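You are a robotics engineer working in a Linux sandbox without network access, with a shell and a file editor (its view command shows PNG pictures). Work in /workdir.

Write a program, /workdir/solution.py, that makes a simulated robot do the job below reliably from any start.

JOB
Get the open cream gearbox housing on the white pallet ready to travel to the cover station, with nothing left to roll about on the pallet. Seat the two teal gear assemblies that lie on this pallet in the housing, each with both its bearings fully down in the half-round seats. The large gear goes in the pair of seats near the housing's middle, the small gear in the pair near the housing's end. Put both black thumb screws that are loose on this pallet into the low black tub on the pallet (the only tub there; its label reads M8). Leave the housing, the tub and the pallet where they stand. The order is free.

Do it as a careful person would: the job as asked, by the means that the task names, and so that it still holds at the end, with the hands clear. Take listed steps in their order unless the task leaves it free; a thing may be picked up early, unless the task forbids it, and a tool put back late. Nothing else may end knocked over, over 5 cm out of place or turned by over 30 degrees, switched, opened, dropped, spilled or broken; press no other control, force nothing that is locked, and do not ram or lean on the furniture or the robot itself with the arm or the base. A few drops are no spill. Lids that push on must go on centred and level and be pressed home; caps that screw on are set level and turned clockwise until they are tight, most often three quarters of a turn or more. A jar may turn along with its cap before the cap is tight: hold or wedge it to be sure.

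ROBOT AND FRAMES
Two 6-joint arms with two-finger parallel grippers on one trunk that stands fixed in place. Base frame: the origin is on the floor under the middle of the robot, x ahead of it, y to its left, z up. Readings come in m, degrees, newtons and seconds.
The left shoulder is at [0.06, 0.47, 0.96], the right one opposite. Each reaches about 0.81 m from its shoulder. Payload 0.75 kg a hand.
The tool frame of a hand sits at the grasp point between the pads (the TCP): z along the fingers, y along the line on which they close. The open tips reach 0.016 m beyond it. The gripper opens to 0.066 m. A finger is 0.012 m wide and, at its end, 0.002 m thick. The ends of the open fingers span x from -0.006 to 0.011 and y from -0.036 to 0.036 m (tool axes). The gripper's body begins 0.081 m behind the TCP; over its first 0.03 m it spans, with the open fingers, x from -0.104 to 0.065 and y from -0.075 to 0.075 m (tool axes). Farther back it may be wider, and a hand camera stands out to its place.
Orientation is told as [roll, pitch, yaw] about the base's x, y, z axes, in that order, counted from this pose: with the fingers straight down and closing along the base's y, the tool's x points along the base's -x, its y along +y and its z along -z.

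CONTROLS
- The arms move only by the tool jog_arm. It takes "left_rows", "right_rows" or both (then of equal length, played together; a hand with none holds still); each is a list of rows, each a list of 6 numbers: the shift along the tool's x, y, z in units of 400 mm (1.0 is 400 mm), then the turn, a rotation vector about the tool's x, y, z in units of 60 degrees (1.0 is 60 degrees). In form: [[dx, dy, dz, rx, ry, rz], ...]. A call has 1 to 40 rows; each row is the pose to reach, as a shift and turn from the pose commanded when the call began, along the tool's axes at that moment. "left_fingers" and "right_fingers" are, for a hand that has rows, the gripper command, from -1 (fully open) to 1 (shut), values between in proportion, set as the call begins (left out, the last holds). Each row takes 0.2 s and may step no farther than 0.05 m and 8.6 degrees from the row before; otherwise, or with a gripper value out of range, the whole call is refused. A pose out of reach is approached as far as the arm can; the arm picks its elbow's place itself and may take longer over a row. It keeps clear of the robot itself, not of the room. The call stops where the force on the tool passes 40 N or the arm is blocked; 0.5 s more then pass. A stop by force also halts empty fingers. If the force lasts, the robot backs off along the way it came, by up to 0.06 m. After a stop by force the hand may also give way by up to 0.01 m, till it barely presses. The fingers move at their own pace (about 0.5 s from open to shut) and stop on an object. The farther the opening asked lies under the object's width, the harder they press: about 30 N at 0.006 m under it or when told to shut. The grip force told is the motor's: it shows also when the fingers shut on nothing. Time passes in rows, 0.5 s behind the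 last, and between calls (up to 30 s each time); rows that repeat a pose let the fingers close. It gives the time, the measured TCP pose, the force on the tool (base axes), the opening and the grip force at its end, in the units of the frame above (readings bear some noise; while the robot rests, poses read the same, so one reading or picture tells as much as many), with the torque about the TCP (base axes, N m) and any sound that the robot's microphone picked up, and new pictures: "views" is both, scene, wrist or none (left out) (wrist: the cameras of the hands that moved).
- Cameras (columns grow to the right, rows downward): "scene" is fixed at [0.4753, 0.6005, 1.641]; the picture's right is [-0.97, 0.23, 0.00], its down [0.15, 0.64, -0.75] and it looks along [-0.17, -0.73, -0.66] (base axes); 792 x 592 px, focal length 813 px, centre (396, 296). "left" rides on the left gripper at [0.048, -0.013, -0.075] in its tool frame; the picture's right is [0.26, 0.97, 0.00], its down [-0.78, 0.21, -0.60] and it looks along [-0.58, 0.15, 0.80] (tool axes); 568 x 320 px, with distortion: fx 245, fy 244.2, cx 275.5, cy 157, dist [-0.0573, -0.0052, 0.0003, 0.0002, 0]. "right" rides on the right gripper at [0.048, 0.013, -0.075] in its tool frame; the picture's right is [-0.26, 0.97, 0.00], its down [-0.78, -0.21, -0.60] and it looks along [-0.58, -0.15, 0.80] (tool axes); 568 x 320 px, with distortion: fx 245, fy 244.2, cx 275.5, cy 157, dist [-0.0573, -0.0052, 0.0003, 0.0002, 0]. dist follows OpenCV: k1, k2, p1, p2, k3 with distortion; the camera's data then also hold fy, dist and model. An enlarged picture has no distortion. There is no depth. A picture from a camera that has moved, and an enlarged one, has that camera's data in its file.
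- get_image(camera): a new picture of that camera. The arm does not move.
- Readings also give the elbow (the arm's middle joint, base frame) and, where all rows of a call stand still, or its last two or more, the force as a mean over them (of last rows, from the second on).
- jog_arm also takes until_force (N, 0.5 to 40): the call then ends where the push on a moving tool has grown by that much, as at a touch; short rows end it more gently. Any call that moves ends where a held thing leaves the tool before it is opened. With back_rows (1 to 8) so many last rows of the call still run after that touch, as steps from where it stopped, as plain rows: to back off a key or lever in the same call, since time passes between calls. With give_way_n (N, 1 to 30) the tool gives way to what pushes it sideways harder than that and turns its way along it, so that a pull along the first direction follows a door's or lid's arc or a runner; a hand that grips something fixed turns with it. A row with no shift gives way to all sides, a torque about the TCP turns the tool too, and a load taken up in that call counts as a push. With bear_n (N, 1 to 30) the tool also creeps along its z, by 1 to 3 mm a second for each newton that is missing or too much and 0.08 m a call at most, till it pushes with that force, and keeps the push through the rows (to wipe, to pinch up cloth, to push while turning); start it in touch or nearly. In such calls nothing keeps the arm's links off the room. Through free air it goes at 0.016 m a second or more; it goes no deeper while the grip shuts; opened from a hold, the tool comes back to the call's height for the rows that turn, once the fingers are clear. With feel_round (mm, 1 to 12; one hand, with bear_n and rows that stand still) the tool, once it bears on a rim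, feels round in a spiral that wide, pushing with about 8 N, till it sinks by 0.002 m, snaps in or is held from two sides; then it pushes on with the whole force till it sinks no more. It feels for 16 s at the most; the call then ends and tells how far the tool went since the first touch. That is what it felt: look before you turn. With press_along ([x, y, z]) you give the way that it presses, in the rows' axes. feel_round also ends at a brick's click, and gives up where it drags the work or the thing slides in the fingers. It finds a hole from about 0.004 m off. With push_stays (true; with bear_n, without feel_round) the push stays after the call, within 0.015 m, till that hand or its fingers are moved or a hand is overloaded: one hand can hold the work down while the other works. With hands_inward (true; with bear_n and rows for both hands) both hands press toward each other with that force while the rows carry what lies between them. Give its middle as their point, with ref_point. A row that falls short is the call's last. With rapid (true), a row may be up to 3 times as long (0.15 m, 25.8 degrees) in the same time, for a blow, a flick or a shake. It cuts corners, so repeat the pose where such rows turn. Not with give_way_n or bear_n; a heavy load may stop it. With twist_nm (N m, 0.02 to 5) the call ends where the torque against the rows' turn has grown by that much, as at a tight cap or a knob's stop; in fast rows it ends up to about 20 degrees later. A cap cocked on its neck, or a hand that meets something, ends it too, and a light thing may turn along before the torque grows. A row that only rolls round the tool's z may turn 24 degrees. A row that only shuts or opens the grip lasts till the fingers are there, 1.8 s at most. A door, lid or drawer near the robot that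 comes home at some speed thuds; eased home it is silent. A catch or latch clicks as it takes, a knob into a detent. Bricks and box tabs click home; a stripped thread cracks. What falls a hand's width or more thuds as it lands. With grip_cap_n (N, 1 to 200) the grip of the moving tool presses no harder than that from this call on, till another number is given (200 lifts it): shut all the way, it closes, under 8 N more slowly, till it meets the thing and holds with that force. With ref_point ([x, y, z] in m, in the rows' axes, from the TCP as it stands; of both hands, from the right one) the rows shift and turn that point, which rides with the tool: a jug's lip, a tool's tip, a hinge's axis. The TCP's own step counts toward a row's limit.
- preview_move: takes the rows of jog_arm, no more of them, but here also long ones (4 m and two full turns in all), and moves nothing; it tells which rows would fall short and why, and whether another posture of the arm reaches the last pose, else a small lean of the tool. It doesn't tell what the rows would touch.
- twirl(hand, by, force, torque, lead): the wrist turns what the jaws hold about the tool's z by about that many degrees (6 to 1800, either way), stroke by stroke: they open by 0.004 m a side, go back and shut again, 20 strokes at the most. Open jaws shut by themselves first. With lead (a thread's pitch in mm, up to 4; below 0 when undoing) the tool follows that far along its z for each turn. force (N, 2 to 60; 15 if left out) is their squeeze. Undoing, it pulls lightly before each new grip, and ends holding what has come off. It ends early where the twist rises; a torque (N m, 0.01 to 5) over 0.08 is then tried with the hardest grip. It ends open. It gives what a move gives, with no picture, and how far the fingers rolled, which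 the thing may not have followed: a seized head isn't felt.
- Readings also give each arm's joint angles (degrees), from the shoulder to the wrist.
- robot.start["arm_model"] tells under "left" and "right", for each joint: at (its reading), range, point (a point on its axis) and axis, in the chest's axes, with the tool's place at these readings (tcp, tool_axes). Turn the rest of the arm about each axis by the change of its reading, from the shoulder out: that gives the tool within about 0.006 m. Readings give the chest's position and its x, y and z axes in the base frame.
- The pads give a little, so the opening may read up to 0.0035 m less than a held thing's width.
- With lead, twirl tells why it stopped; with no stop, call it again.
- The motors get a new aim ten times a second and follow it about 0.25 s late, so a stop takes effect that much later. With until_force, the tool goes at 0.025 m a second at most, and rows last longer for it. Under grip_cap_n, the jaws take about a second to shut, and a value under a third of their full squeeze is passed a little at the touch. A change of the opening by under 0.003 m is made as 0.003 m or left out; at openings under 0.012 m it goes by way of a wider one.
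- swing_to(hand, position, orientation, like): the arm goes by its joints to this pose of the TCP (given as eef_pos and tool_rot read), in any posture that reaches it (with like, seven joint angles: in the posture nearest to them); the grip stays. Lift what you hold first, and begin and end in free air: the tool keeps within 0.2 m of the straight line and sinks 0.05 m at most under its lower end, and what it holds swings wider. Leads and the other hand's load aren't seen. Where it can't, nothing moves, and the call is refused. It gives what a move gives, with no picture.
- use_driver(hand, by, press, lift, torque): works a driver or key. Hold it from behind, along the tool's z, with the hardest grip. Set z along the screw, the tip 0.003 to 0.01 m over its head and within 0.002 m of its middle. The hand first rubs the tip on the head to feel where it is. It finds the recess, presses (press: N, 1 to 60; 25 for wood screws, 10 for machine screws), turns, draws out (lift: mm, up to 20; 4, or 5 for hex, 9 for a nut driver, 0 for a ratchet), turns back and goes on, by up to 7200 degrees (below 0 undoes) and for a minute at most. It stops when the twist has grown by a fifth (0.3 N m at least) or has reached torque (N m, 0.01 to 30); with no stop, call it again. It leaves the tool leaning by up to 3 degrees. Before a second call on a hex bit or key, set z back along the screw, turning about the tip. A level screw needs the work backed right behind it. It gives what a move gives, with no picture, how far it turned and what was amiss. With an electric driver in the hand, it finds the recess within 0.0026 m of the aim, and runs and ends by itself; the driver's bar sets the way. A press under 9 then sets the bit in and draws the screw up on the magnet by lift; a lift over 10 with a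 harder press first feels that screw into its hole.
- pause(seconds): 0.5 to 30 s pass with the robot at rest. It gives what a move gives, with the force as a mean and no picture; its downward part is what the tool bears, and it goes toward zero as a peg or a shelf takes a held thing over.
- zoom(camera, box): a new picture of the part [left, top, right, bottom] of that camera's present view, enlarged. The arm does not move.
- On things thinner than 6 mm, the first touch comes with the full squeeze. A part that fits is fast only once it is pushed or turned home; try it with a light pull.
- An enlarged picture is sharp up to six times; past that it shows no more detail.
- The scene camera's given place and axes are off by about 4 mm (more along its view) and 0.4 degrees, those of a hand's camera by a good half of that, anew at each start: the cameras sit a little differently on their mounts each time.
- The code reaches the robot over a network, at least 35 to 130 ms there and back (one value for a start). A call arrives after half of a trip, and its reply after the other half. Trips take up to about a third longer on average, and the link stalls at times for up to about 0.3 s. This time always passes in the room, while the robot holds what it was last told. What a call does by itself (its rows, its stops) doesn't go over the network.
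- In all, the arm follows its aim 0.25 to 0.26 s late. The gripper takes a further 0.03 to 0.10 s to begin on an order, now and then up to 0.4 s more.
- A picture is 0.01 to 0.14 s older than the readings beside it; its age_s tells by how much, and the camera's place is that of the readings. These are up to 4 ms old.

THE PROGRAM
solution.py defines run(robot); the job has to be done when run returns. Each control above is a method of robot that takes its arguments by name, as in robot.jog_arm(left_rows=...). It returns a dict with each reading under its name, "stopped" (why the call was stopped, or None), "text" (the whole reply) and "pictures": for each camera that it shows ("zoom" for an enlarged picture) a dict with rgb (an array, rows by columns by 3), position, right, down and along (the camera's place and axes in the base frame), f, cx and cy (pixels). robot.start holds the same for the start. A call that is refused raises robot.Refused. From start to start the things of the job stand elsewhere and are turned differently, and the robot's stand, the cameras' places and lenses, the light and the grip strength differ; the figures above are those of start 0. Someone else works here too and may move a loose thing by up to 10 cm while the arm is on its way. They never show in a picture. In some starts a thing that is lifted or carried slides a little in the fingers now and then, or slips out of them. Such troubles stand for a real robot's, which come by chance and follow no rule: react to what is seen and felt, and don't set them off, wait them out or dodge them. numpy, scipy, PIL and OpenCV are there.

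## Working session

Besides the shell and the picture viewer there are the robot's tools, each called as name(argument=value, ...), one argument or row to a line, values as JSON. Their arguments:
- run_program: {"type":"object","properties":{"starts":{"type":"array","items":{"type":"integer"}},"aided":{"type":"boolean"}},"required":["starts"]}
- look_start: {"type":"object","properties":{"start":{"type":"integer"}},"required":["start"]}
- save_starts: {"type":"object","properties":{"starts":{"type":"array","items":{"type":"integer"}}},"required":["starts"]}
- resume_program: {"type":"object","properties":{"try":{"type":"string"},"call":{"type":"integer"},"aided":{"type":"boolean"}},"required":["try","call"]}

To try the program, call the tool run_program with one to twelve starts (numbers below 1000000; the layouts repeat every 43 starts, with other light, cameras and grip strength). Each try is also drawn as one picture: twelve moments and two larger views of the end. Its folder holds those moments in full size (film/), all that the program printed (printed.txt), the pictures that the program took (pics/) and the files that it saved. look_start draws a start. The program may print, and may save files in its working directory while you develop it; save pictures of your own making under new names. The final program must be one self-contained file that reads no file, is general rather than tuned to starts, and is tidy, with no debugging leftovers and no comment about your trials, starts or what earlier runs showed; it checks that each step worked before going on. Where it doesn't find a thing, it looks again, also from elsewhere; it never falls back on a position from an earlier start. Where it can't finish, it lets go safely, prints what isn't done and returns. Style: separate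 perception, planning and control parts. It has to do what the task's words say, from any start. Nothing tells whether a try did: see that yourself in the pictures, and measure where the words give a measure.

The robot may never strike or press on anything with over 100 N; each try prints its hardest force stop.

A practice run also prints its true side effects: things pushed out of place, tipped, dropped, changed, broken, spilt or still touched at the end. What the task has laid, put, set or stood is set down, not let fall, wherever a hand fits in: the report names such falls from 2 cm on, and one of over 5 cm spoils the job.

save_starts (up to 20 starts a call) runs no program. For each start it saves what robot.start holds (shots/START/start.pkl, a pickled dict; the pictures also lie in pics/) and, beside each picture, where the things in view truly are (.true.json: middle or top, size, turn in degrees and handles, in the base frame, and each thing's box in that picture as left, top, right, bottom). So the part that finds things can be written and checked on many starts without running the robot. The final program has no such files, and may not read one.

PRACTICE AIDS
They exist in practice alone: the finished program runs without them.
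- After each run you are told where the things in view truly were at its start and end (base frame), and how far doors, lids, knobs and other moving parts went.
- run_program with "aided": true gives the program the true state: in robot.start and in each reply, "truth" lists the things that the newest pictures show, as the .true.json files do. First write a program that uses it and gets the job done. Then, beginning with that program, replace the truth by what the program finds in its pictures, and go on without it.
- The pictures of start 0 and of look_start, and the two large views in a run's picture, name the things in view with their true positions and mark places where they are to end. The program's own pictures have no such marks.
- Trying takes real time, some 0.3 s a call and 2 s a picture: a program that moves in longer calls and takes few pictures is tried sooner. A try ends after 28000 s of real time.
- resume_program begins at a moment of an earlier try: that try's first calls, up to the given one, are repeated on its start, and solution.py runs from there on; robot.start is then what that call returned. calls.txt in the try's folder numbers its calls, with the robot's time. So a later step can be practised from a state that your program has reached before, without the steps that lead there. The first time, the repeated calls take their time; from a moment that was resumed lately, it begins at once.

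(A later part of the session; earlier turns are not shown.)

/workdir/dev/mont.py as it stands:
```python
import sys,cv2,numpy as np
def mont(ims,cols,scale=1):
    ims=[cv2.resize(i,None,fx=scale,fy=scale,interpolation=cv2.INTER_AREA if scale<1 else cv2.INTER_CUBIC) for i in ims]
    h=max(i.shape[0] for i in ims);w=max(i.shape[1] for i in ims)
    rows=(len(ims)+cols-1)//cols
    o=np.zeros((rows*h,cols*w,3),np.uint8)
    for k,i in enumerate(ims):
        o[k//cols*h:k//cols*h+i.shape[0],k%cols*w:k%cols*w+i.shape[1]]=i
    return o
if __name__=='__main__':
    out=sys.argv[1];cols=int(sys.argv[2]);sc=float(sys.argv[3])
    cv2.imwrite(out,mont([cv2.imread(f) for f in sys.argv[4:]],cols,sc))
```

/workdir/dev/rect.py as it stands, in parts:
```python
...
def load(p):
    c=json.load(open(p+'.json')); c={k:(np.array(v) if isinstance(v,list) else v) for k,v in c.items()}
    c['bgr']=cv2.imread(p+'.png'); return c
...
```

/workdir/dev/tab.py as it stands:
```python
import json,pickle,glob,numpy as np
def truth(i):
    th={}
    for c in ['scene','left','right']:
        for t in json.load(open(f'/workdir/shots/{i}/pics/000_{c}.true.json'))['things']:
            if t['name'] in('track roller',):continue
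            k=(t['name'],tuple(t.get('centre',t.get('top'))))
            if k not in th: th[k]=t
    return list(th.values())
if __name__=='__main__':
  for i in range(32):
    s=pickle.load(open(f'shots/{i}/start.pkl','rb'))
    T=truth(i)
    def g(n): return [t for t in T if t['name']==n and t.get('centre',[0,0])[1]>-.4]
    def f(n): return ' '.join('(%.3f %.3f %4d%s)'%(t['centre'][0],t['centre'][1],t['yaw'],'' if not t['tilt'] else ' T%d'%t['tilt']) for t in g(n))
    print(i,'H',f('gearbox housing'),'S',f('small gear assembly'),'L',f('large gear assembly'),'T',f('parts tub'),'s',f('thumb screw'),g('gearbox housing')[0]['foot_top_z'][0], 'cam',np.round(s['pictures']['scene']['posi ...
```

View /workdir/dev/m1.png

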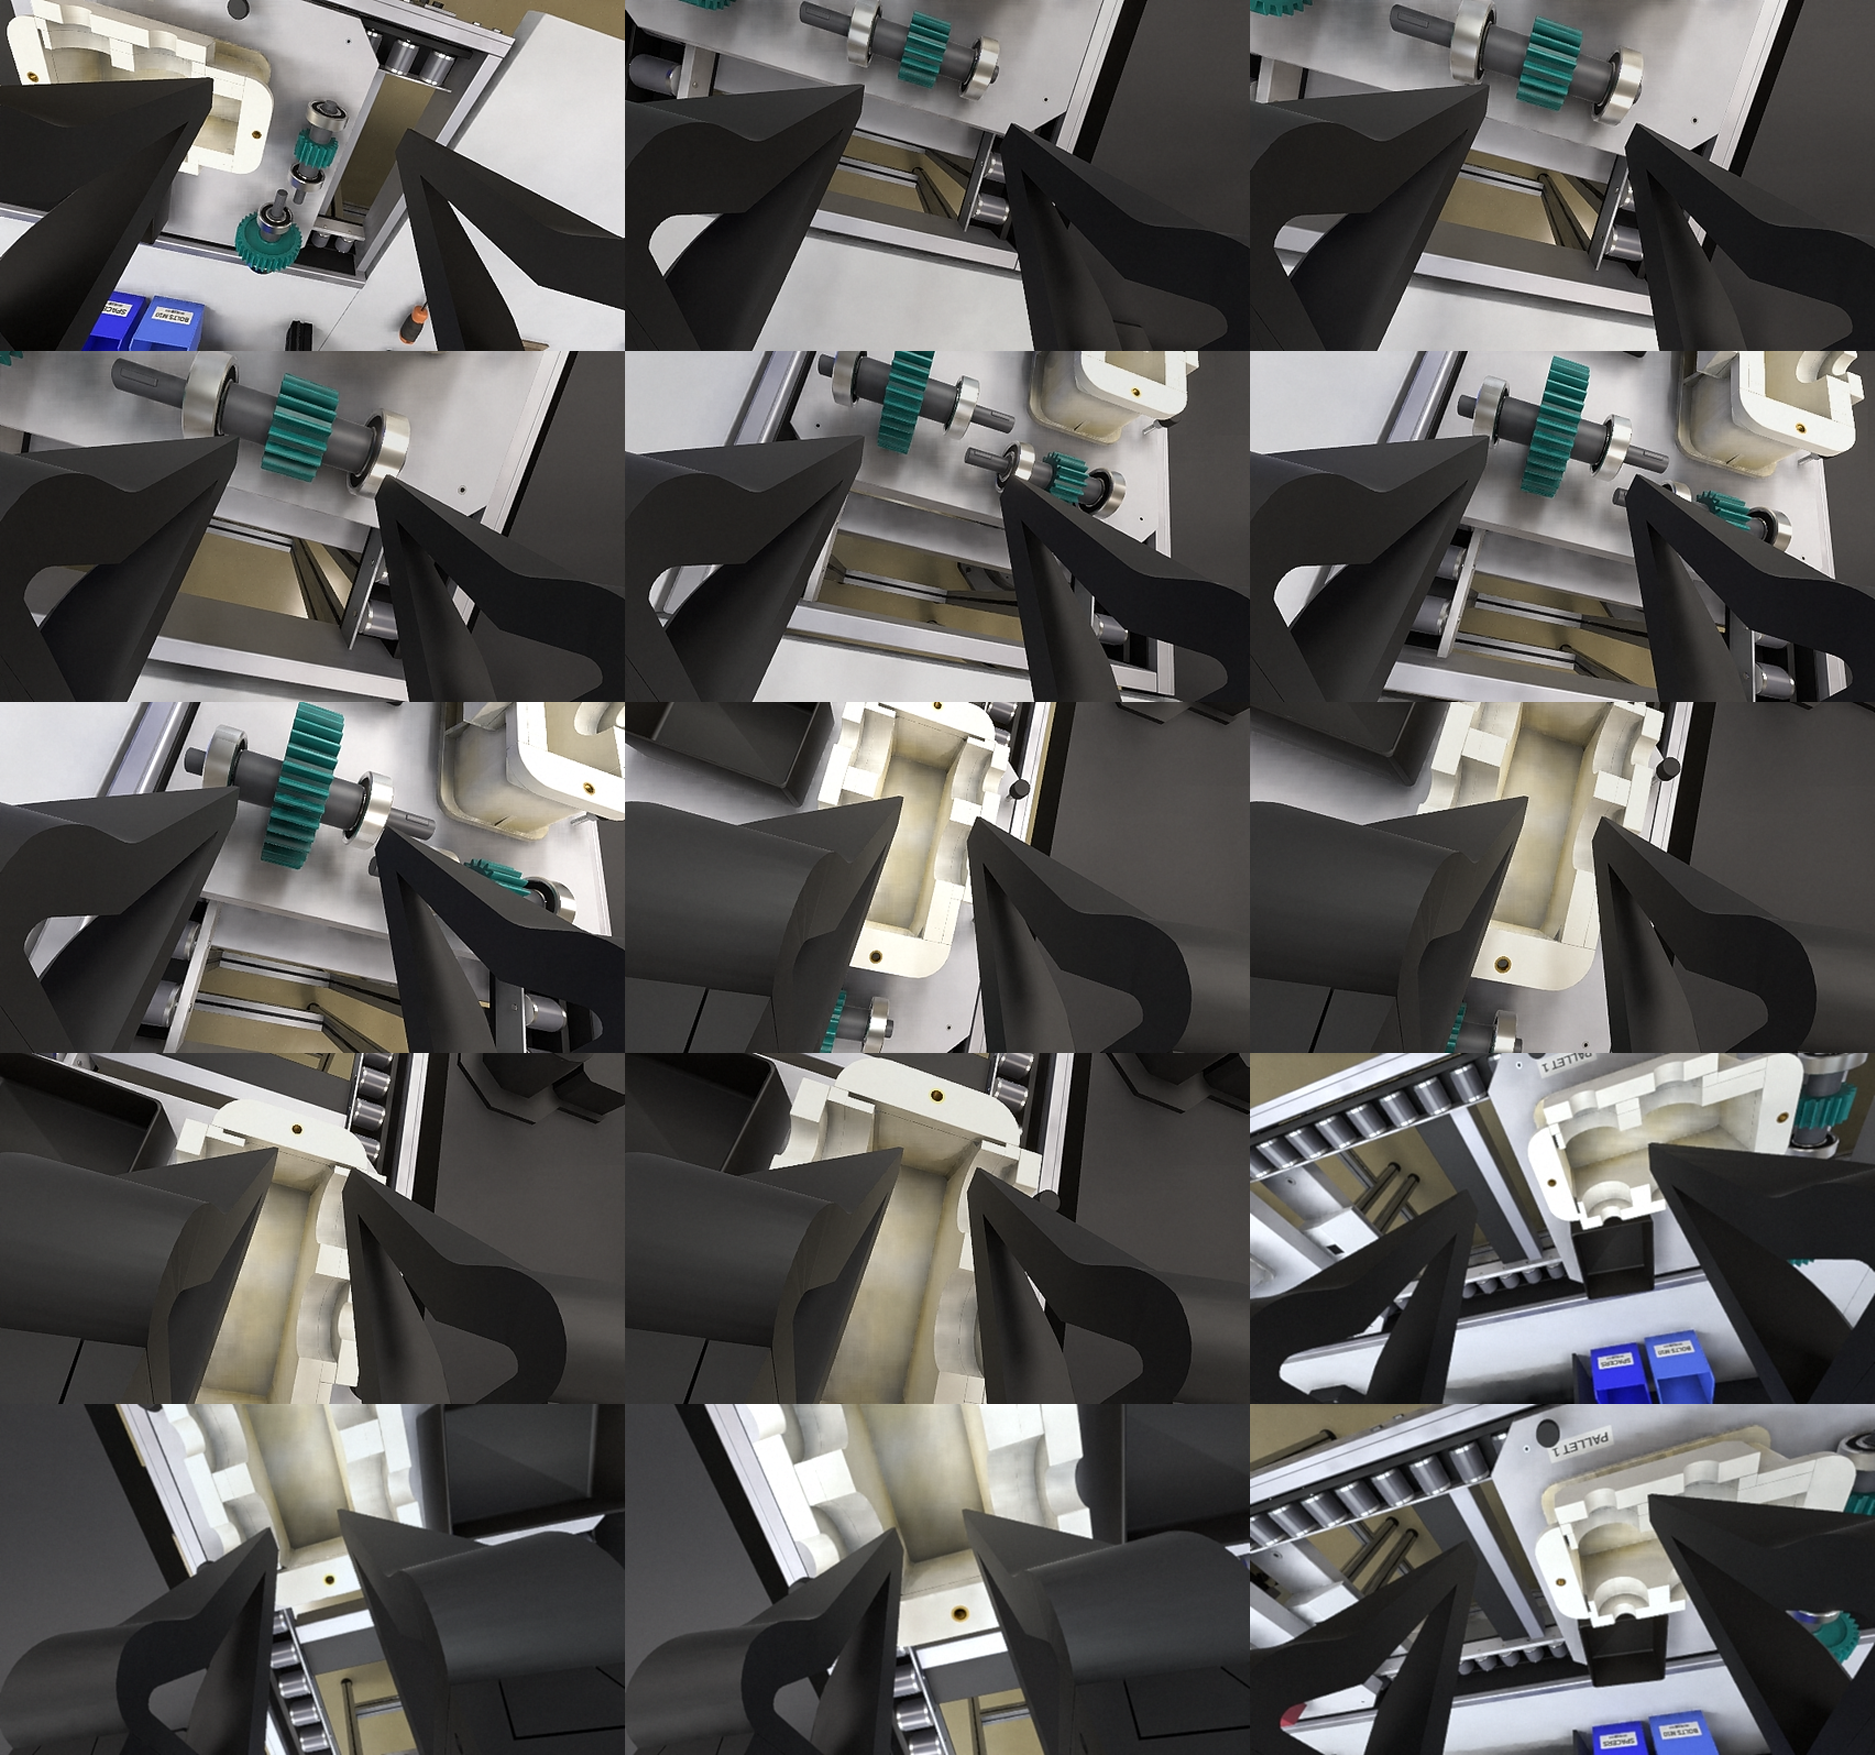

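```bash
cd /workdir; mkdir -p src
cat > src/a_geometry.py <<'E'
"""Seat two gear assemblies in the gearbox housing and put two thumb screws into the tub.

Parts: geometry, shapes, perception, planning, control, and the job itself.
Lengths are in metres; a pose is a 4 x 4 matrix.
"""
import itertools

import cv2
import numpy as np
from scipy.spatial import ConvexHull
from scipy.spatial.transform import Rotation

# ======================================================================================
# Geometry
# ======================================================================================

MM = 0.001
DEG = np.pi / 180
X, Y, Z = np.eye(3)


def unit(v):
    v = np.asarray(v, float)
    return v / np.maximum(np.linalg.norm(v, axis=-1, keepdims=True), 1e-12)


def norm(v):
    return np.linalg.norm(v, axis=-1)


def rotation(vector):
    return Rotation.from_rotvec(np.array(vector, float)).as_matrix()


def rotation_vector(matrix):
    return Rotation.from_matrix(matrix[..., :3, :3]).as_rotvec()


def pose_of(position=(0, 0, 0), axes=np.eye(3)):
    pose = np.eye(4)
    pose[:3, :3], pose[:3, 3] = axes, position
    return pose


def flat_pose(position, yaw):
    return pose_of(position, rotation(yaw * Z))


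def yaw_of(pose):
    return np.arctan2(pose[1, 0], pose[0, 0])


def axes_from(z, y):
    """Right-handed axes with this z, and y as near to the given one as it can be."""
    z = unit(z)
    y = unit(y - z * (z @ y))
    return np.stack([np.cross(y, z), y, z], axis=1)


def inverse(pose):
    return pose_of(-pose[:3, :3].T @ pose[:3, 3], pose[:3, :3].T)


def apply(pose, points):
    return np.asarray(points) @ pose[:3, :3].T + pose[:3, 3]


def shifted(pose, shift):
    return pose_of(pose[:3, 3] + shift, pose[:3, :3])


def turned(pose, vector, pivot=None):
    """The pose turned by a rotation vector about a point (left out: about its own origin)."""
    pivot = pose[:3, 3] if pivot is None else pivot
    turn = rotation(vector)
    return pose_of(pivot + turn @ (pose[:3, 3] - pivot), turn @ pose[:3, :3])


def difference(start, end):
    """Shift and rotation vector that take one pose to another."""
    return end[:3, 3] - start[:3, 3], rotation_vector(end[:3, :3] @ start[:3, :3].T)


def between(start, end, share):
    shift, turn = difference(start, end)
    return shifted(turned(start, share * turn), share * shift)


def turn_onto(a, b):
    """The shortest rotation vector that takes direction a to direction b."""
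    axis = np.cross(unit(a), unit(b))
    return unit(axis) * np.arctan2(norm(axis), unit(a) @ unit(b))
E
cat > src/b_shapes.py <<'E'


# ======================================================================================
# Shapes: what the parts and the gripper look like, and the room they take up
# ======================================================================================

PALLET_TOP = 0.92
PALLET_SIZE = np.array([0.382, 0.350])
LIGHT, TEAL = 0, 1  # picture channels that edges are looked for in


class Edges:
    """Points on a body's edges, each with its tangent and a direction into the face it bounds.

    sign tells whether that face is higher (1) or lower (-1) in the channel, or either (0).
    """

    def __init__(self, rows):
        self.rows = rows
        self.point, self.tangent, self.inward = rows[:, 0:3], rows[:, 3:6], rows[:, 6:9]
        self.channel, self.sign = rows[:, 9].astype(int), rows[:, 10]

    def __len__(self):
        return len(self.rows)

    def __getitem__(self, which):
        return Edges(self.rows[which])

    @staticmethod
    def make(point, tangent, inward, channel, sign):
        columns = [np.broadcast_to(v, point.shape) for v in (point, tangent, inward)]
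        return Edges(np.hstack(columns + [np.tile([channel, sign], (len(point), 1))]))

    @staticmethod
    def join(parts):
        return Edges(np.vstack([part.rows for part in parts]))


def line_edge(start, end, inward, sign, channel=LIGHT, step=2.5 * MM):
    start, end = np.asarray(start, float), np.asarray(end, float)
    count = max(1, int(norm(end - start) / step))
    share = (np.arange(count)[:, None] + 0.5) / count
    return Edges.make(start + share * (end - start), unit(end - start), inward, channel, sign)


def arc_edge(centre, u, v, radius, span, sign, step=2.5 * MM):
    """An arc from direction u towards v; the face it bounds lies inside it."""
    count = max(3, int(radius * span / step))
    angle = (np.arange(count)[:, None] + 0.5) / count * span
    out = np.cos(angle) * u + np.sin(angle) * v
    return Edges.make(centre + radius * out, np.cos(angle) * v - np.sin(angle) * u, -out, LIGHT, sign)


def box_distance(points, low, high, corner=0.0):
    """Signed distance to a box whose upright edges are rounded."""
    low, high = np.asarray(low, float), np.asarray(high, float)
    q = np.abs(points - (low + high) / 2) - (high - low) / 2
    a, b = q[..., 0] + corner, q[..., 1] + corner
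    side = np.hypot(np.maximum(a, 0), np.maximum(b, 0)) + np.minimum(np.maximum(a, b), 0) - corner
    return extruded(side, q[..., 2])


def extruded(side, end):
    return np.hypot(np.maximum(side, 0), np.maximum(end, 0)) + np.minimum(np.maximum(side, end), 0)


class Housing:
    """Origin in the middle of the top face, x along the shafts, y towards the roomy end."""
    name = "housing"
    height = rest_height = 78 * MM
    radius = 0.125
    seat_y = {"large gear": 13.5 * MM, "small gear": -52.5 * MM}

    def __init__(self):
        parts = []
        for side in (-1, 1):
            def across(y, x0, x1, inward):
                parts.append(line_edge(np.array([side * x0, y, 0]) * MM, np.array([side * x1, y, 0]) * MM, inward * Y, 1))

            def along(x, y0, y1, inward):
                parts.append(line_edge(np.array([side * x, y0, 0]) * MM, np.array([side * x, y1, 0]) * MM, side * inward * X, 1))

            for y0, y1 in ((-84.7, -63.3), (-41.7, 2.7), (24.3, 48.5)):  # outer lips
                along(66.8, y0 + 1, y1 - 1, -1)
                across(y0, 54.5, 66, 1)
                across(y1, 54.5, 66, -1)
            for y0, y1 in ((-76, -64), (-41, -29), (-10, 2), (25, 37)):
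                along(53.2, y0, y1, 1)
            for y0, y1 in ((-28.5, -10.5), (37.5, 82.7)):  # lands beside the seats
                along(30, y0 + 1, y1 - 1, 1)
            along(52, 50, 87, -1)
            for seat in (13.5, -52.5):
                across(seat + 24, 31, 52, 1)
                across(seat - 24, 31, 52, -1)
                for x, radius in ((30, 24), (53.2, 10.8), (66.8, 10.8)):
                    parts.append(arc_edge(np.array([side * x, seat, 0]) * MM, Y, -Z, radius * MM, np.pi, 0, 4 * MM))
            for end, inner in ((1, 82.7), (-1, -84.9)):  # end flanges
                across(inner, 0, 29, end)
                across(end * 110.5, 0, 27, -end)
                parts.append(arc_edge(np.array([side * 27, end * 85.5, 0]) * MM, side * X, end * Y, 25 * MM, np.pi / 2, 1))
        for y in (101.5, -98.5):  # brass inserts
            parts.append(arc_edge(y * MM * Y, X, Y, 4.6 * MM, 2 * np.pi, -1, 1.5 * MM))
        self._edges = Edges.join(parts)

    def edges(self, eye):
        return self._edges

    def distance(self, points):
        p = points / MM
        x, y, z = np.abs(p[..., 0]), p[..., 1], p[..., 2]
        solid = np.minimum.reduce([box_distance(p, (-52, -110.5, -8), (52, 110.5, 0), 25),
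                                   box_distance(p, (-45, -98, -78), (45, 96, 0), 12),
                                   box_distance(p, (-56, -108, -78), (56, 106, -72), 18),
                                   box_distance(p, (-67, -84.7, -32), (67, 48.5, 0))])
        off_axis = np.hypot(np.minimum(np.abs(y - 13.5), np.abs(y + 52.5)), z)
        hollow = np.minimum.reduce([box_distance(p, (-30, -84.9, -72), (30, 82.7, 200)),
                                    extruded(off_axis - 24, x - 53), off_axis - 10.8])
        return np.maximum(solid, -hollow) * MM

    def seat(self, gear_name):
        return self.seat_y[gear_name] * Y


class Tub:
    """Origin in the middle of its underside."""
    name = "tub"
    rest_height = 0.0
    radius = 0.1
    half = np.array([70, 50]) * MM
    height = 52 * MM
    floor = 3 * MM

    def edges(self, eye):
        parts = []
        for out, run, reach, length in ((X, Y, *self.half), (Y, X, *self.half[::-1])):
            for side in (-1, 1):
                normal, ends = side * out, (length - 8 * MM) * run
                facing = (eye - reach * normal) @ normal > 0
                middle = (reach - 2 * MM) * normal if facing else reach * normal + self.height * Z
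                parts.append(line_edge(middle - ends, middle + ends, Z if facing else -Z - normal, -1, step=4 * MM))
        for sx, sy in itertools.product((-1, 1), repeat=2):
            corner = np.append(self.half * (sx, sy), 0)
            if ((eye - corner)[0] * sx > 0) != ((eye - corner)[1] * sy > 0):
                inward = -unit([sx, sy, 0])
                parts.append(line_edge(corner + 5 * MM * (inward + Z), corner + 2.5 * MM * inward + 48 * MM * Z, inward, -1, step=4 * MM))
        return Edges.join(parts)

    def distance(self, points):
        inner = self.half - 3 * MM
        return np.maximum(box_distance(points, (*-self.half, 0), (*self.half, self.height), 6 * MM),
                          -box_distance(points, (*-inner, self.floor), (*inner, 1.0), 4 * MM))


class Spindle:
    """A row of cylinders along x, each given as start, end and radius in mm, and its look."""

    def __init__(self, name, cylinders, rest_height, step):
        self.name, self.rest_height, self.step = name, rest_height * MM, step * MM
        self.cylinders = [(a * MM, b * MM, r * MM, look) for a, b, r, look in cylinders]
        self.radius = max(np.hypot(max(-a, b), r) for a, b, r, _ in self.cylinders)

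    def edges(self, eye):
        off_axis = max(np.hypot(eye[1], eye[2]), 1e-6)
        bearing = np.arctan2(eye[2], eye[1])
        parts = []
        for start, end, radius, look in self.cylinders:
            if look is None:
                continue
            channel, sign = {"teal": (TEAL, 1), "dark": (LIGHT, -1), "metal": (LIGHT, 0)}[look]
            if off_axis > radius:
                for side in (-1, 1):
                    angle = bearing + side * np.arccos(radius / off_axis)
                    out = np.array([0, np.cos(angle), np.sin(angle)])
                    parts.append(line_edge((start + MM) * X + radius * out, (end - MM) * X + radius * out,
                                           -out, sign, channel, 0.6 * self.step))
            for x, end_normal in ((start, -X), (end, X)):
                rim = arc_edge(x * X, Y, Z, radius - (2 * MM if look == "teal" else 0.3 * MM), 2 * np.pi, sign, self.step)
                sight = eye - rim.point
                side_seen, end_seen = np.sum(sight * rim.inward, axis=1) < 0, sight @ end_normal > 0
                keep = (side_seen | end_seen) if look == "metal" else (side_seen != end_seen)
                parts.append(Edges.make(rim.point, rim.tangent, rim.inward - end_normal, channel, sign)[keep])
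        return Edges.join(parts)

    def distance(self, points):
        x, r = points[..., 0], np.hypot(points[..., 1], points[..., 2])
        return np.minimum.reduce([extruded(r - radius, np.abs(x - (a + b) / 2) - (b - a) / 2)
                                  for a, b, radius, _ in self.cylinders])

    def surface(self):
        """Points on the rims, for clearance checks."""
        return np.vstack([arc_edge(x * X, Y, Z, r, 2 * np.pi, 0, max(r / 3, 4 * MM)).point
                          for a, b, r, _ in self.cylinders for x in (a, (a + b) / 2, b)])


def gear_shape(name, tip_radius):
    """Origin in the middle of the wheel; the long end of the shaft points along x."""
    shape = Spindle(name, [(-12, 12, tip_radius, "teal"), (-37, -12, 15, "dark"), (12, 37, 15, "dark"),
                           (-51, -37, 23.5, "metal"), (37, 51, 23.5, "metal"),
                           (-63, -51, 7, "dark"), (51, 88, 7, "dark")], tip_radius, 2.5)
    shape.wheel_radius, shape.wheel_width = tip_radius * MM, 24 * MM
    return shape


HOUSING, TUB = Housing(), Tub()
LARGE_GEAR, SMALL_GEAR = gear_shape("large gear", 46), gear_shape("small gear", 24)
# The screw's origin is in the middle of its knob, and x points away from the shank.
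SCREW = Spindle("thumb screw", [(-5.5, 5.5, 9, "dark"), (-11.5, -5.5, 5.5, None), (-28.5, -11.5, 3, "metal")], 28.5, 1.5)


class Convex:
    """A convex solid given by its corners."""

    def __init__(self, corners):
        self.corners = np.asarray(corners, float)
        self.planes = ConvexHull(self.corners).equations
        self.radius = norm(self.corners).max()

    def distance(self, points):
        return (points @ self.planes[:, :3].T + self.planes[:, 3]).max(axis=-1)


class Body:
    """A shape at a pose."""

    def __init__(self, shape, pose):
        self.shape, self.pose = shape, pose

    @property
    def position(self):
        return self.pose[:3, 3]

    def distance(self, points):
        return self.shape.distance((points - self.position) @ self.pose[:3, :3])


FULL_GAP = 66 * MM
TIP = 16 * MM      # the fingertips end this far beyond the TCP ...
TIP_X = 4 * MM     # ... and their middle lies this far along the tool's x
# Sections of a finger in the tool frame, mm: z, least and greatest x, inner and outer y from the jaw.
FINGER_SECTIONS = [(16, -1.5, 9.5, 0, 2), (-36, -21, 20, 4.5, 22), (-50, -27, 29, 5.5, 26), (-75, -28, 27, 6.5, 27)]
FINGER = {side: Convex([(x * MM, side * y * MM, z * MM) for z, x0, x1, y0, y1 in FINGER_SECTIONS
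                        for x in (x0, x1) for y in (y0, y1)]) for side in (-1, 1)}
# Boxes round the rail, the wrist, the camera and the bracket opposite it, mm.
HAND_BOXES = [((-20, -76, -104), (20, 76, -73)), ((-40, -36, -200), (36, 36, -95)),
              ((20, -27, -96), (66, 27, -72)), ((-116, -24, -140), (-60, 24, -94))]


def finger_bodies(tool, gap):
    return [Body(FINGER[side], tool @ pose_of(side * gap / 2 * Y)) for side in (-1, 1)]
E
cat > src/c_perception.py <<'E'


# ======================================================================================
# Perception
# ======================================================================================

class View:
    """An undistorted picture, with the pose of its camera (x right, y down, z along the view)."""
    BINS = 16

    def __init__(self, picture):
        self.rgb = picture["rgb"]
        self.height, self.width = self.rgb.shape[:2]
        self.focal, self.centre = picture["f"], np.array([picture["cx"], picture["cy"]]) - 0.5
        self.pose = pose_of(picture["position"], axes_from(np.array(picture["along"]), np.array(picture["down"])))
        red, green, blue = cv2.split(cv2.GaussianBlur(self.rgb.astype(np.float32), (0, 0), 0.8))
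        self.light = 0.4 * red + 0.4 * green + 0.2 * blue
        self.teal = np.clip((np.minimum(green, 1.25 * blue) - red) / (green + red + 25), 0, 0.35)
        self.channels = [np.log(self.light + 40), 2.5 * self.teal]
        self.gradients = [(cv2.Sobel(c, cv2.CV_32F, 1, 0) / 8, cv2.Sobel(c, cv2.CV_32F, 0, 1) / 8) for c in self.channels]
        self._responses = {}

    @property
    def eye(self):
        return self.pose[:3, 3]

    def project(self, points):
        local = (points - self.eye) @ self.pose[:3, :3]
        return self.centre + self.focal * local[..., :2] / np.maximum(local[..., 2:], 1e-3)

    def ray(self, pixels):
        flat = (np.asarray(pixels, float) - self.centre) / self.focal
        return unit(np.concatenate([flat, np.ones_like(flat[..., :1])], axis=-1) @ self.pose[:3, :3].T)

    def on_level(self, pixels, height):
        ray = self.ray(pixels)
        return self.eye + ray * (height - self.eye[2]) / np.minimum(ray[..., 2:], -1e-3)

    def inside(self, pixels, margin=3):
        return np.all((pixels >= margin) & (pixels <= np.array([self.width, self.height]) - 1 - margin), axis=-1)

    @staticmethod
    def sample(image, pixels):
        pixels = np.asarray(pixels, np.float32)
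        grid = pixels.reshape(len(pixels), -1, 2)
        return cv2.remap(image, grid, None, cv2.INTER_LINEAR, borderMode=cv2.BORDER_REPLICATE).reshape(pixels.shape[:-1])

    def response(self, channel, direction, either_way, slack):
        """How well each pixel lies near an edge that rises in one of BINS directions."""
        key = (channel, direction % (self.BINS // 2) if either_way else direction, either_way, slack)
        if key not in self._responses:
            angle = 2 * np.pi * direction / self.BINS
            gx, gy = self.gradients[channel]
            size = np.hypot(gx, gy) + 1e-6
            agreement = (gx * np.float32(np.cos(angle)) + gy * np.float32(np.sin(angle))) / size
            agreement = np.abs(agreement) if either_way else np.maximum(agreement, 0)
            value = agreement ** 6 * size ** 2 / (size ** 2 + 0.015 ** 2)
            value = cv2.dilate(value, np.ones((2 * slack - 1,) * 2, np.uint8))
            self._responses[key] = cv2.GaussianBlur(value, (0, 0), 0.7 * slack)
        return self._responses[key]


def unobstructed(points, eye, bodies, margin):
    """Which points can be seen from the eye past the bodies, found by walking along each ray."""
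    length = norm(eye - points)
    direction = (eye - points) / length[:, None]
    clear = np.ones(len(points), bool)
    for body in bodies:
        nearest = np.sum((body.position - points) * direction, axis=1)
        miss = norm(points + direction * nearest[:, None] - body.position)
        rays = np.flatnonzero(clear & (miss < body.shape.radius + margin))
        walked = np.maximum(2 * MM, nearest[rays] - body.shape.radius)
        end = np.minimum(length[rays], nearest[rays] + body.shape.radius)
        for _ in range(45):
            going = walked < end
            rays, walked, end = rays[going], walked[going], end[going]
            if not len(rays):
                break
            room = body.distance(points[rays] + direction[rays] * walked[:, None])
            hit = room < margin
            clear[rays[hit]] = False
            walked = np.where(hit, np.inf, walked + np.maximum(room - margin, 1.5 * MM))
    return clear


def visible_edges(view, body, others, margin=1.5 * MM):
    """The body's edges that neither it nor the other bodies hide."""
    edges = body.shape.edges(apply(inverse(body.pose), view.eye))
    points = apply(body.pose, edges.point)
    keep = unobstructed(points, view.eye, [body], -0.15 * MM)
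    keep[keep] = unobstructed(points[keep], view.eye, others, margin)
    return edges[keep]


def project_edges(view, pose, edges):
    """Pixels of the edges, and their normals in the picture, pointing up the expected slope."""
    pixels = view.project(apply(pose, edges.point))
    tangent = unit(view.project(apply(pose, edges.point + 1e-4 * edges.tangent)) - pixels)
    inward = view.project(apply(pose, edges.point + 1e-4 * edges.inward)) - pixels
    normal = tangent[:, ::-1] * (1, -1)
    flip = np.where(np.sum(normal * inward, axis=1) < 0, -1, 1) * np.where(edges.sign < 0, -1, 1)
    return pixels, normal * flip[:, None]


def slide_edges(view, pose, edges, reach, slack=2):
    """How well the edges match when slid over the picture by up to reach pixels each way."""
    pixels, normal = project_edges(view, pose, edges)
    direction = np.round(np.arctan2(normal[:, 1], normal[:, 0]) / (2 * np.pi) * View.BINS).astype(int) % View.BINS
    total = np.zeros((2 * reach + 1,) * 2, np.float32)
    for (u, v), channel, way, sign in zip(np.round(pixels).astype(int), edges.channel, direction, edges.sign):
        u0, u1 = max(u - reach, 0), min(u + reach + 1, view.width)
        v0, v1 = max(v - reach, 0), min(v + reach + 1, view.height)
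        if u0 < u1 and v0 < v1:
            patch = view.response(channel, way, sign == 0, slack)[v0:v1, u0:u1]
            total[v0 - v + reach:v1 - v + reach, u0 - u + reach:u1 - u + reach] += patch if sign else 0.6 * patch
    total /= max(len(edges), 1)
    _, score, _, place = cv2.minMaxLoc(total)
    return score, np.array(place, float) - reach


def match_edges(view, pose, edges, reach):
    """For each edge point: how far along its normal the picture's edge lies, and how strong it is."""
    pixels, normal = project_edges(view, pose, edges)
    offsets = np.arange(-reach - 0.5, reach + 0.6, 0.5)
    spots = pixels[:, None] + offsets[None, :, None] * normal[:, None]
    slope = np.zeros(spots.shape[:2])
    for channel, (gx, gy) in enumerate(view.gradients):
        these = edges.channel == channel
        if these.any():
            x, y = view.sample(gx, spots[these]), view.sample(gy, spots[these])
            rise = x * normal[these, :1] + y * normal[these, 1:]
            slope[these] = rise * (rise / (np.hypot(x, y) + 1e-6)) ** 4
    slope = np.where(edges.sign[:, None] == 0, np.abs(slope), slope)
    before, here, after = slope[:, :-2], slope[:, 1:-1], slope[:, 2:]
    strength = np.where((here >= before) & (here > after) & (here > 0.004), here / (np.abs(here) + 0.02), 0)
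    best = np.argmax(strength * np.exp(-0.5 * (offsets[1:-1] / (0.7 * reach)) ** 2), axis=1)
    row = np.arange(len(best))
    before, here, after = before[row, best], here[row, best], after[row, best]
    fine = 0.25 * (before - after) / np.minimum(before - 2 * here + after, -1e-9)
    return pixels, normal, offsets[1:-1][best] + np.clip(fine, -0.5, 0.5), strength[row, best] * view.inside(pixels)


class Fit:
    """A fitted pose, with the share of the edges in view that match and their number."""

    def __init__(self, pose, share=0.0, count=0, covariance=None):
        self.pose, self.share, self.count, self.covariance = pose, share, count, covariance


def fit_edges(view, body, others, spread, prior=None, reaches=(5, 4, 3, 2.5, 2, 2, 1.5)):
    """Refine a body's pose on the picture's edges.

    spread holds how far the pose may be from the prior: three shifts and three turns, base axes.
    """
    pose, prior = body.pose, body.pose if prior is None else prior
    stiffness = np.diag(1 / np.asarray(spread, float) ** 2)
    for step, reach in enumerate(reaches):
        if step % 3 == 0:
            edges = visible_edges(view, Body(body.shape, pose), others)
            edges = edges[view.inside(view.project(apply(pose, edges.point)))]
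            if len(edges) < 8:
                return Fit(pose)
        pixels, normal, offset, strength = match_edges(view, pose, edges, reach)
        points = apply(pose, edges.point)
        pull = np.stack([np.sum((view.project(points + 1e-5 * axis) - pixels) * normal, axis=1) / 1e-5 for axis in (X, Y, Z)], axis=1)
        jacobian = np.hstack([pull, np.cross(points - pose[:3, 3], pull)])
        back, change = np.concatenate(difference(pose, prior)), np.zeros(6)
        for _ in range(4):
            weight = strength / (1 + ((offset - jacobian @ change) / (0.4 * reach)) ** 2) ** 2
            information = jacobian.T @ (weight[:, None] * jacobian) + stiffness
            change = np.linalg.solve(information, jacobian.T @ (weight * offset) + stiffness @ back)
        pose = shifted(turned(pose, change[3:]), change[:3])
    matched = (strength > 0.25) & (np.abs(offset - jacobian @ change) < 1.0)
    return Fit(pose, matched.mean(), int(matched.sum()), np.linalg.inv(information))


def fit_near(view, body, others, spread, reach, spins=(0.0,), depths=(1.0,)):
    """Fit a body that may show up to reach pixels from where it is expected, and turned in the picture."""
    edges = visible_edges(view, body, others)
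    edges = edges[view.inside(view.project(apply(body.pose, edges.point)), -reach)]
    if len(edges) < 8:
        return Fit(body.pose)
    edges = edges[::1 + len(edges) // 220]
    pivot = apply(body.pose, edges.point.mean(axis=0))
    sight, tries = pivot - view.eye, []
    for spin, depth in itertools.product(spins, depths):
        pose = shifted(turned(body.pose, spin * unit(sight), pivot), (depth - 1) * sight)
        score, slide = slide_edges(view, pose, edges, reach)
        tries.append((score, turned(pose, turn_onto(sight, view.ray(view.project(pivot) + slide)), view.eye)))
    tries.sort(key=lambda t: -t[0])
    fits = [fit_edges(view, Body(body.shape, pose), others, spread, body.pose) for _, pose in tries[:3]]
    return max(fits, key=lambda fit: fit.share * fit.count)
E
cat > dev/build.py <<'E'
import glob,sys
def source(extra=()):
    return ''.join(open(f).read() for f in sorted(glob.glob('/workdir/src/*.py'))+list(extra))
if __name__=='__main__':
    open('/workdir/solution.py','w').write(source(sys.argv[1:]))
E
cat > dev/lib.py <<'E'
import build as _b, pickle, json, sys, time
open('/workdir/dev/_all.py','w').write(_b.source())
from _all import *
from mont import mont
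np.set_printoptions(precision=2,suppress=True,linewidth=160)
def loadpic(p):
    c=json.load(open(p+'.json')); c={k:(np.array(v) if isinstance(v,list) else v) for k,v in c.items()}
    c['rgb']=cv2.imread(p+'.png')[...,::-1].copy(); return c
def canvas(view,s=1): return cv2.resize(view.rgb[...,::-1],None,fx=s,fy=s,interpolation=cv2.INTER_CUBIC)
def draw(im,view,body,others=(),col=None):
    s=im.shape[1]/view.width
    e=visible_edges(view,body,list(others))
    if not len(e): return im
    px,n,off,st=match_edges(view,body.pose,e,2)
    for p,o,t in zip(px,off,st):
        if abs(p).max()<5000: cv2.circle(im,tuple(int(x) for x in ((p+.5)*s-.5)*16),16,col or ((0,200,0) if t>.25 and abs(o)<1 else (0,0,255)),-1,cv2.LINE_AA,4)
    return im
def label(im,t,y=16): cv2.putText(im,t,(4,y),0,.5,(0,0,0),3); cv2.putText(im,t,(4,y),0,.5,(0,255,255),1); return im
UP=rotation(-90*DEG*Y)
def bodies_from_truth(things):
    B={'screws':[]}
    for t in things:
        n=t['name']
        if 'centre' not in t or t['centre'][1]<-.4 or 'yaw' not in t: continue
        c=np.array(t['centre']); y=t['yaw']*DEG
        if n=='gearbox housing': B['housing']=Body(HOUSING,flat_pose(c+[0,0,.039],y+np.pi))
        if n=='large gear assembly': B['large']=Body(LARGE_GEAR,flat_pose(c,y))
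        if n=='small gear assembly': B['small']=Body(SMALL_GEAR,flat_pose(c,y+np.pi))
        if n=='parts tub': B['tub']=Body(TUB,flat_pose(c-[0,0,.026],y))
        if n=='thumb screw': B['screws'].append(Body(SCREW,pose_of(c+[0,0,.0115],UP)))
    return B
def allb(B): return [v for k,v in B.items() if k!='screws']+B['screws']
E
cat > dev/t1.py <<'E'
from lib import *
from tab import truth
ims=[]
for s,n,k in [(0,2,'large'),(0,3,'small'),(4,1,'housing'),(14,2,'large'),(14,4,'tub'),(4,5,'screw')]:
    B=bodies_from_truth(truth(s)); v=View(loadpic(f'runs/003_start{s}/pics/00{n}_zoom'))
    b=B[k] if k!='screw' else min(B['screws'],key=lambda b:norm(v.project(b.position)-[396,296]))
    t=time.time()
    f=fit_near(v,b,[o for o in allb(B) if o is not b],[.01]*3+[.02]*3,60)
    print(k,f.share,f.count,difference(b.pose,f.pose)[0]*1e3,difference(b.pose,f.pose)[1]/DEG,time.time()-t)
    ims.append(draw(canvas(v),v,Body(b.shape,f.pose),[o for o in allb(B) if o is not b]))
cv2.imwrite('dev/m1.png',mont(ims,2,1))
E
python3 dev/t1.py
```

```text
large 0.5389908256880734 235 [ -1.16   9.07 -10.14] [-0.    0.29  0.64] 0.16545820236206055
small 0.5942028985507246 246 [-1.67  9.12 -7.11] [0.   0.45 0.54] 0.1414470672607422
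housing 0.891500904159132 493 [ 1.14 -3.2  -3.17] [-0.45  0.24  0.23] 0.13977289199829102
large 0.48857142857142855 171 [ 4.2  -5.66  1.43] [ 0.    0.05 -0.37] 0.18289971351623535
tub 0.9550561797752809 85 [ 3.85 -5.42  0.3 ] [-0.38  0.04 -0.58] 0.0357973575592041
screw 0.927710843373494 77 [ -0.89   3.5  -13.12] [-1.02  0.19 -0.  ] 0.13203716278076172
```

View /workdir/dev/m1.png

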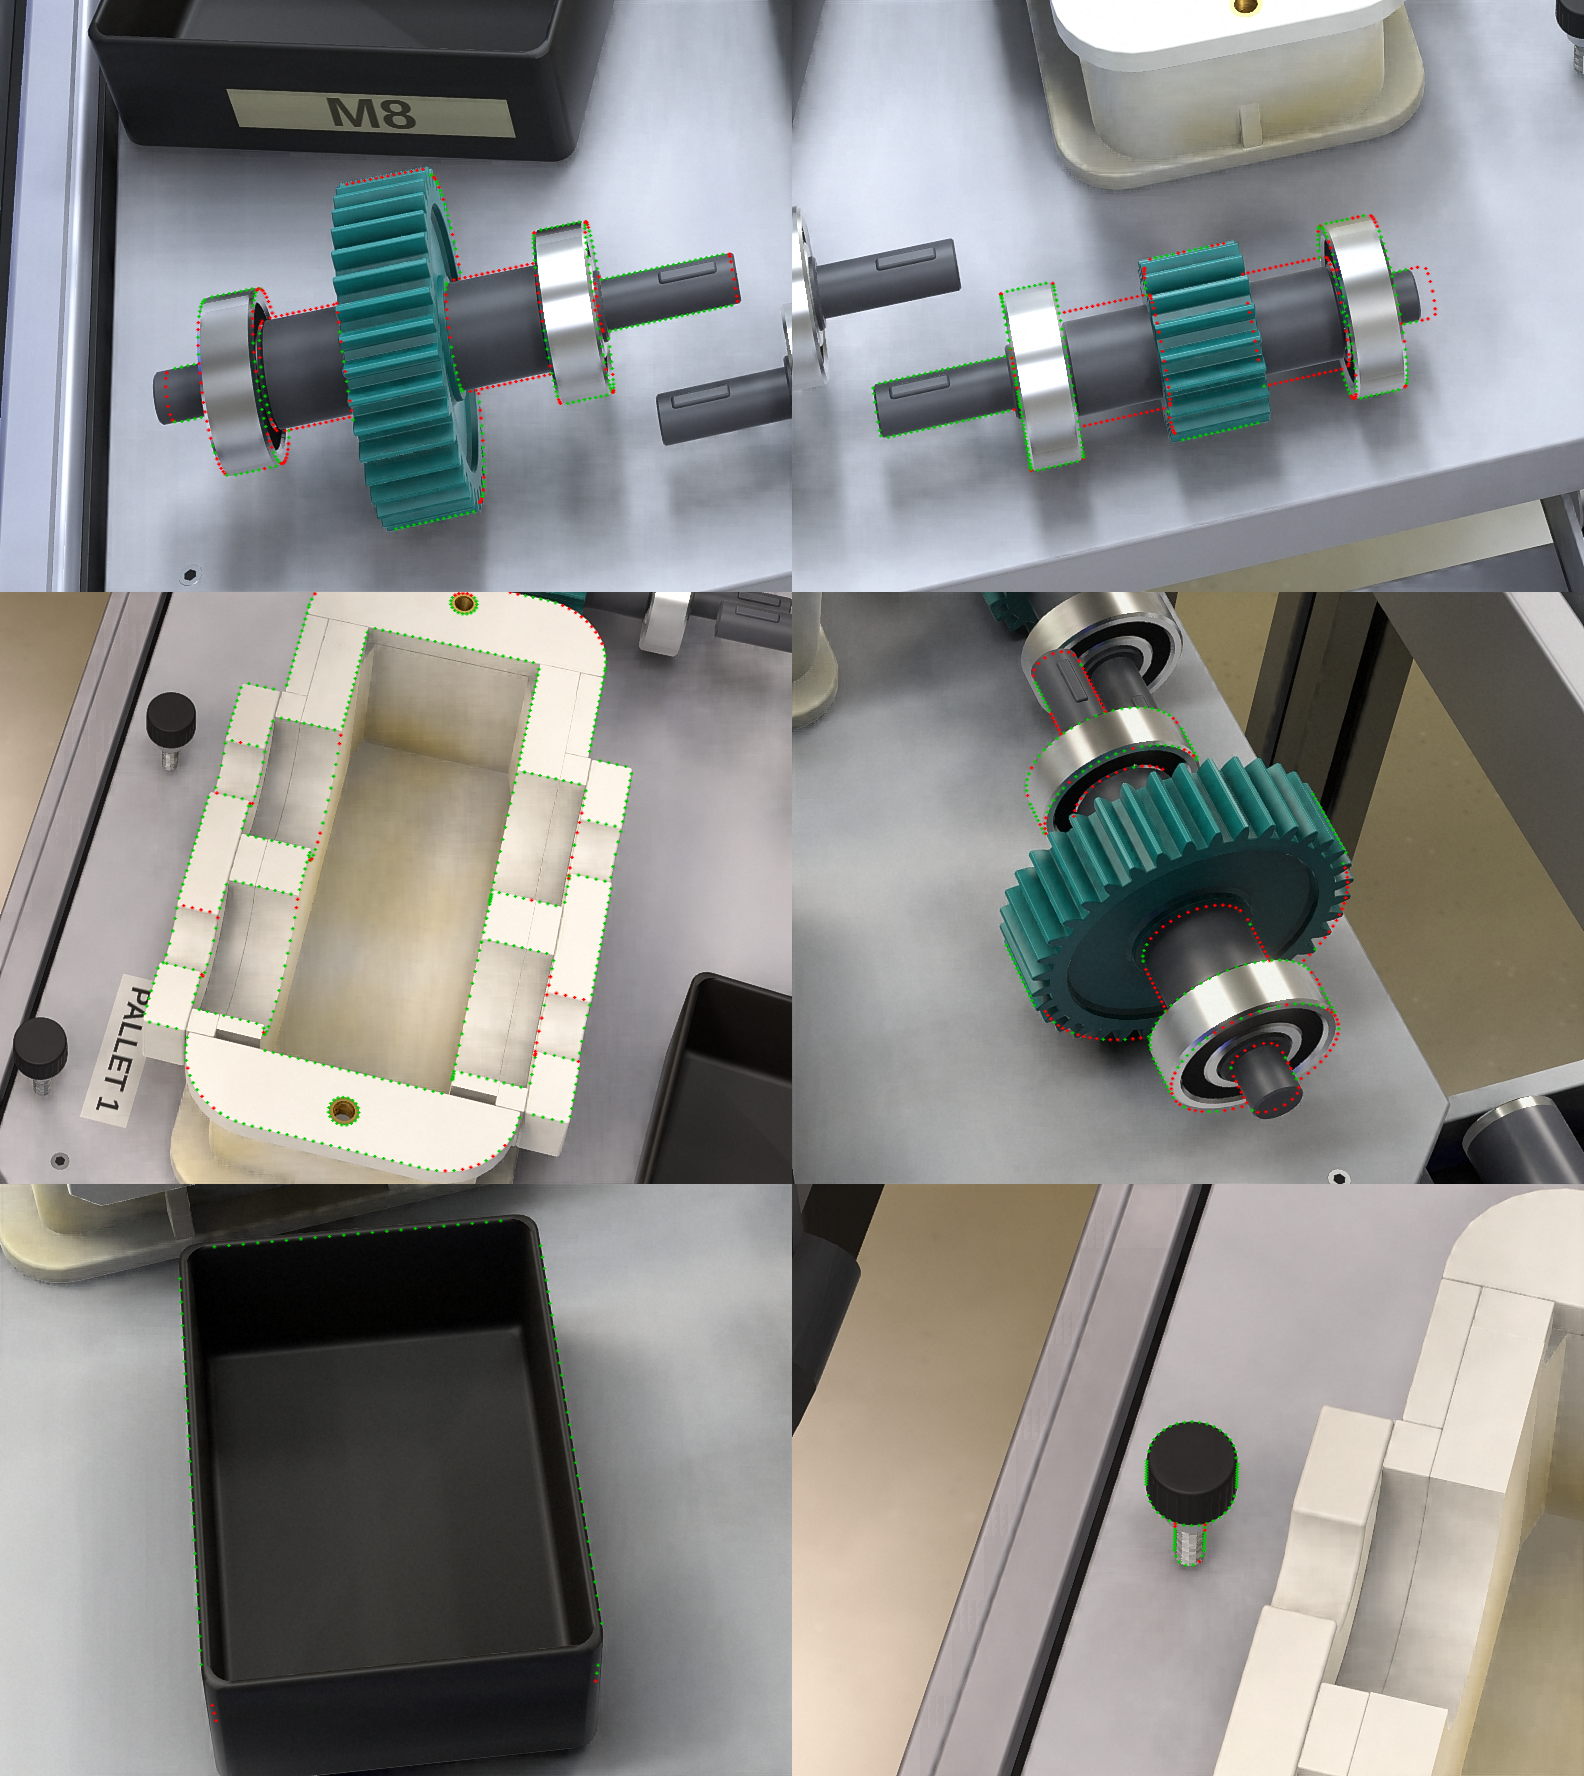

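```bash
cd /workdir; cat > dev/t1.py <<'E'
from lib import *
from tab import truth
# median edge residual per model element, in mm
import _all
def resid(v,b):
    out={}
    eye=apply(inverse(b.pose),v.eye)
    e=visible_edges(v,b,[])
    px,n,off,st=match_edges(v,b.pose,e,6)
    P=apply(b.pose,e.point); r=np.hypot(e.point[:,1],e.point[:,2])
    rad=unit(e.point*[0,1,1])
    for i in range(len(e)):
        if st[i]<.3: continue
        line=abs(e.tangent[i,0])>.9
        def g(d): return ((v.project(apply(b.pose,e.point[i]+1e-4*d))-px[i])@n[i])/1e-4
        if line: out.setdefault(('r',round(r[i]*1e3,1),int(np.sign(e.point[i,0])) if r[i]<.024 else 0),[]).append(off[i]/g(rad[i])*1e3)
        elif abs(g(X))>2.5*abs(g(rad[i])): out.setdefault(('x',round(e.point[i,0]*1e3,1),round(r[i]*1e3)),[]).append(off[i]/g(X)*1e3)
    return {k:(round(float(np.median(o)),2),len(o)) for k,o in sorted(out.items()) if len(o)>3}
def gs(name,R,sp,short):
    return Spindle(name, [(-12, 12, R, "teal"), (-37, -12, sp, "dark"), (12, 37, sp, "dark"),(-51, -37, 23.5, "metal"), (37, 51, 23.5, "metal"),(-short, -51, 7, "dark"), (51, 88, 7, "dark")], R, 1.5)
for s,n,k in [(0,2,'large'),(4,2,'large'),(0,3,'small'),(4,3,'small')]:
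    B=bodies_from_truth(truth(s)); v=View(loadpic(f'runs/003_start{s}/pics/00{n}_zoom'))
    b=B[k]; b.shape=gs(k,46,14,66) if k=='large' else gs(k,24,12,59)
    f=fit_near(v,b,[o for o in allb(B) if o is not b],[.005]*3+[.01]*3,60)
    print(k,f.share,f.count,difference(b.pose,f.pose)[0]*1e3)
    print({tuple(map(lambda x:x if isinstance(x,str) else float(x),k)):v for k,v in resid(v,Body(b.shape,f.pose)).items()})
E
python3 dev/t1.py
```

```text
large 0.5924426450742241 439 [-1.28 10.16 -8.7 ]
{('r', 7.0, -1.0): (-0.09, 22), ('r', 7.0, 1.0): (-0.17, 76), ('r', 14.0, -1.0): (0.27, 40), ('r', 14.0, 1.0): (0.26, 49), ('r', 23.5, -1.0): (-0.02, 24), ('r', 23.5, 1.0): (0.01, 25), ('r', 46.0, 0.0): (0.2, 48), ('x', -66.0, 7.0): (-0.02, 9), ('x', -51.0, 23.0): (0.01, 34), ('x', -37.0, 14.0): (0.02, 21), ('x', -37.0, 23.0): (0.08, 51), ('x', -12.0, 44.0): (0.29, 21), ('x', 12.0, 14.0): (-0.23, 22), ('x', 12.0, 44.0): (-0.03, 60), ('x', 37.0, 23.0): (0.07, 42), ('x', 51.0, 7.0): (-0.46, 13), ('x', 51.0, 23.0): (-0.03, 80), ('x', 88.0, 7.0): (0.87, 14)}
large 0.5798090040927695 425 [ 0.75 -1.74 -5.07]
{('r', 7.0, -1.0): (-0.18, 21), ('r', 7.0, 1.0): (-0.15, 76), ('r', 14.0, -1.0): (0.22, 36), ('r', 14.0, 1.0): (0.24, 48), ('r', 23.5, -1.0): (0.06, 26), ('r', 23.5, 1.0): (0.07, 26), ('r', 46.0, 0.0): (0.08, 48), ('x', -66.0, 7.0): (0.03, 9), ('x', -51.0, 23.0): (-0.22, 31), ('x', -37.0, 14.0): (-0.03, 20), ('x', -37.0, 23.0): (0.16, 46), ('x', -12.0, 44.0): (-0.19, 21), ('x', 12.0, 14.0): (-0.31, 18), ('x', 12.0, 44.0): (0.19, 56), ('x', 37.0, 23.0): (0.45, 40), ('x', 51.0, 7.0): (-0.75, 12), ('x', 51.0, 23.0): (-0.07, 74), ('x', 88.0, 7.0): (1.04, 7)}
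small 0.7132459970887919 490 [-1.67  9.24 -6.8 ]
{('r', 7.0, -1.0): (-0.15, 8), ('r', 7.0, 1.0): (-0.16, 76), ('r', 12.0, -1.0): (0.16, 49), ('r', 12.0, 1.0): (0.29, 50), ('r', 23.5, -1.0): (0.06, 26), ('r', 23.5, 1.0): (-0.02, 26), ('r', 24.0, 0.0): (0.12, 48), ('x', -59.0, 7.0): (0.12, 11), ('x', -51.0, 23.0): (0.02, 37), ('x', -37.0, 12.0): (-0.18, 20), ('x', -37.0, 23.0): (0.02, 63), ('x', -12.0, 22.0): (-1.42, 9), ('x', 12.0, 12.0): (0.81, 22), ('x', 12.0, 22.0): (0.46, 26), ('x', 37.0, 23.0): (-0.08, 46), ('x', 51.0, 7.0): (-0.35, 14), ('x', 51.0, 23.0): (0.02, 97), ('x', 88.0, 7.0): (-0.08, 13)}
small 0.591792656587473 274 [ 0.38 -3.38 -3.9 ]
{('r', 7.0, -1.0): (-0.17, 12), ('r', 7.0, 1.0): (-0.0, 51), ('r', 12.0, -1.0): (0.25, 49), ('r', 12.0, 1.0): (0.35, 50), ('r', 23.5, -1.0): (0.04, 13), ('r', 23.5, 1.0): (0.02, 26), ('r', 24.0, 0.0): (-0.01, 24), ('x', -59.0, 7.0): (0.07, 12), ('x', -51.0, 23.0): (0.01, 30), ('x', -37.0, 12.0): (0.06, 23), ('x', -37.0, 23.0): (0.0, 50), ('x', -12.0, 22.0): (-1.46, 28), ('x', 12.0, 22.0): (1.42, 31), ('x', 37.0, 12.0): (0.02, 23), ('x', 37.0, 23.0): (-0.03, 72), ('x', 51.0, 23.0): (0.02, 43), ('x', 88.0, 7.0): (-0.03, 5)}
```

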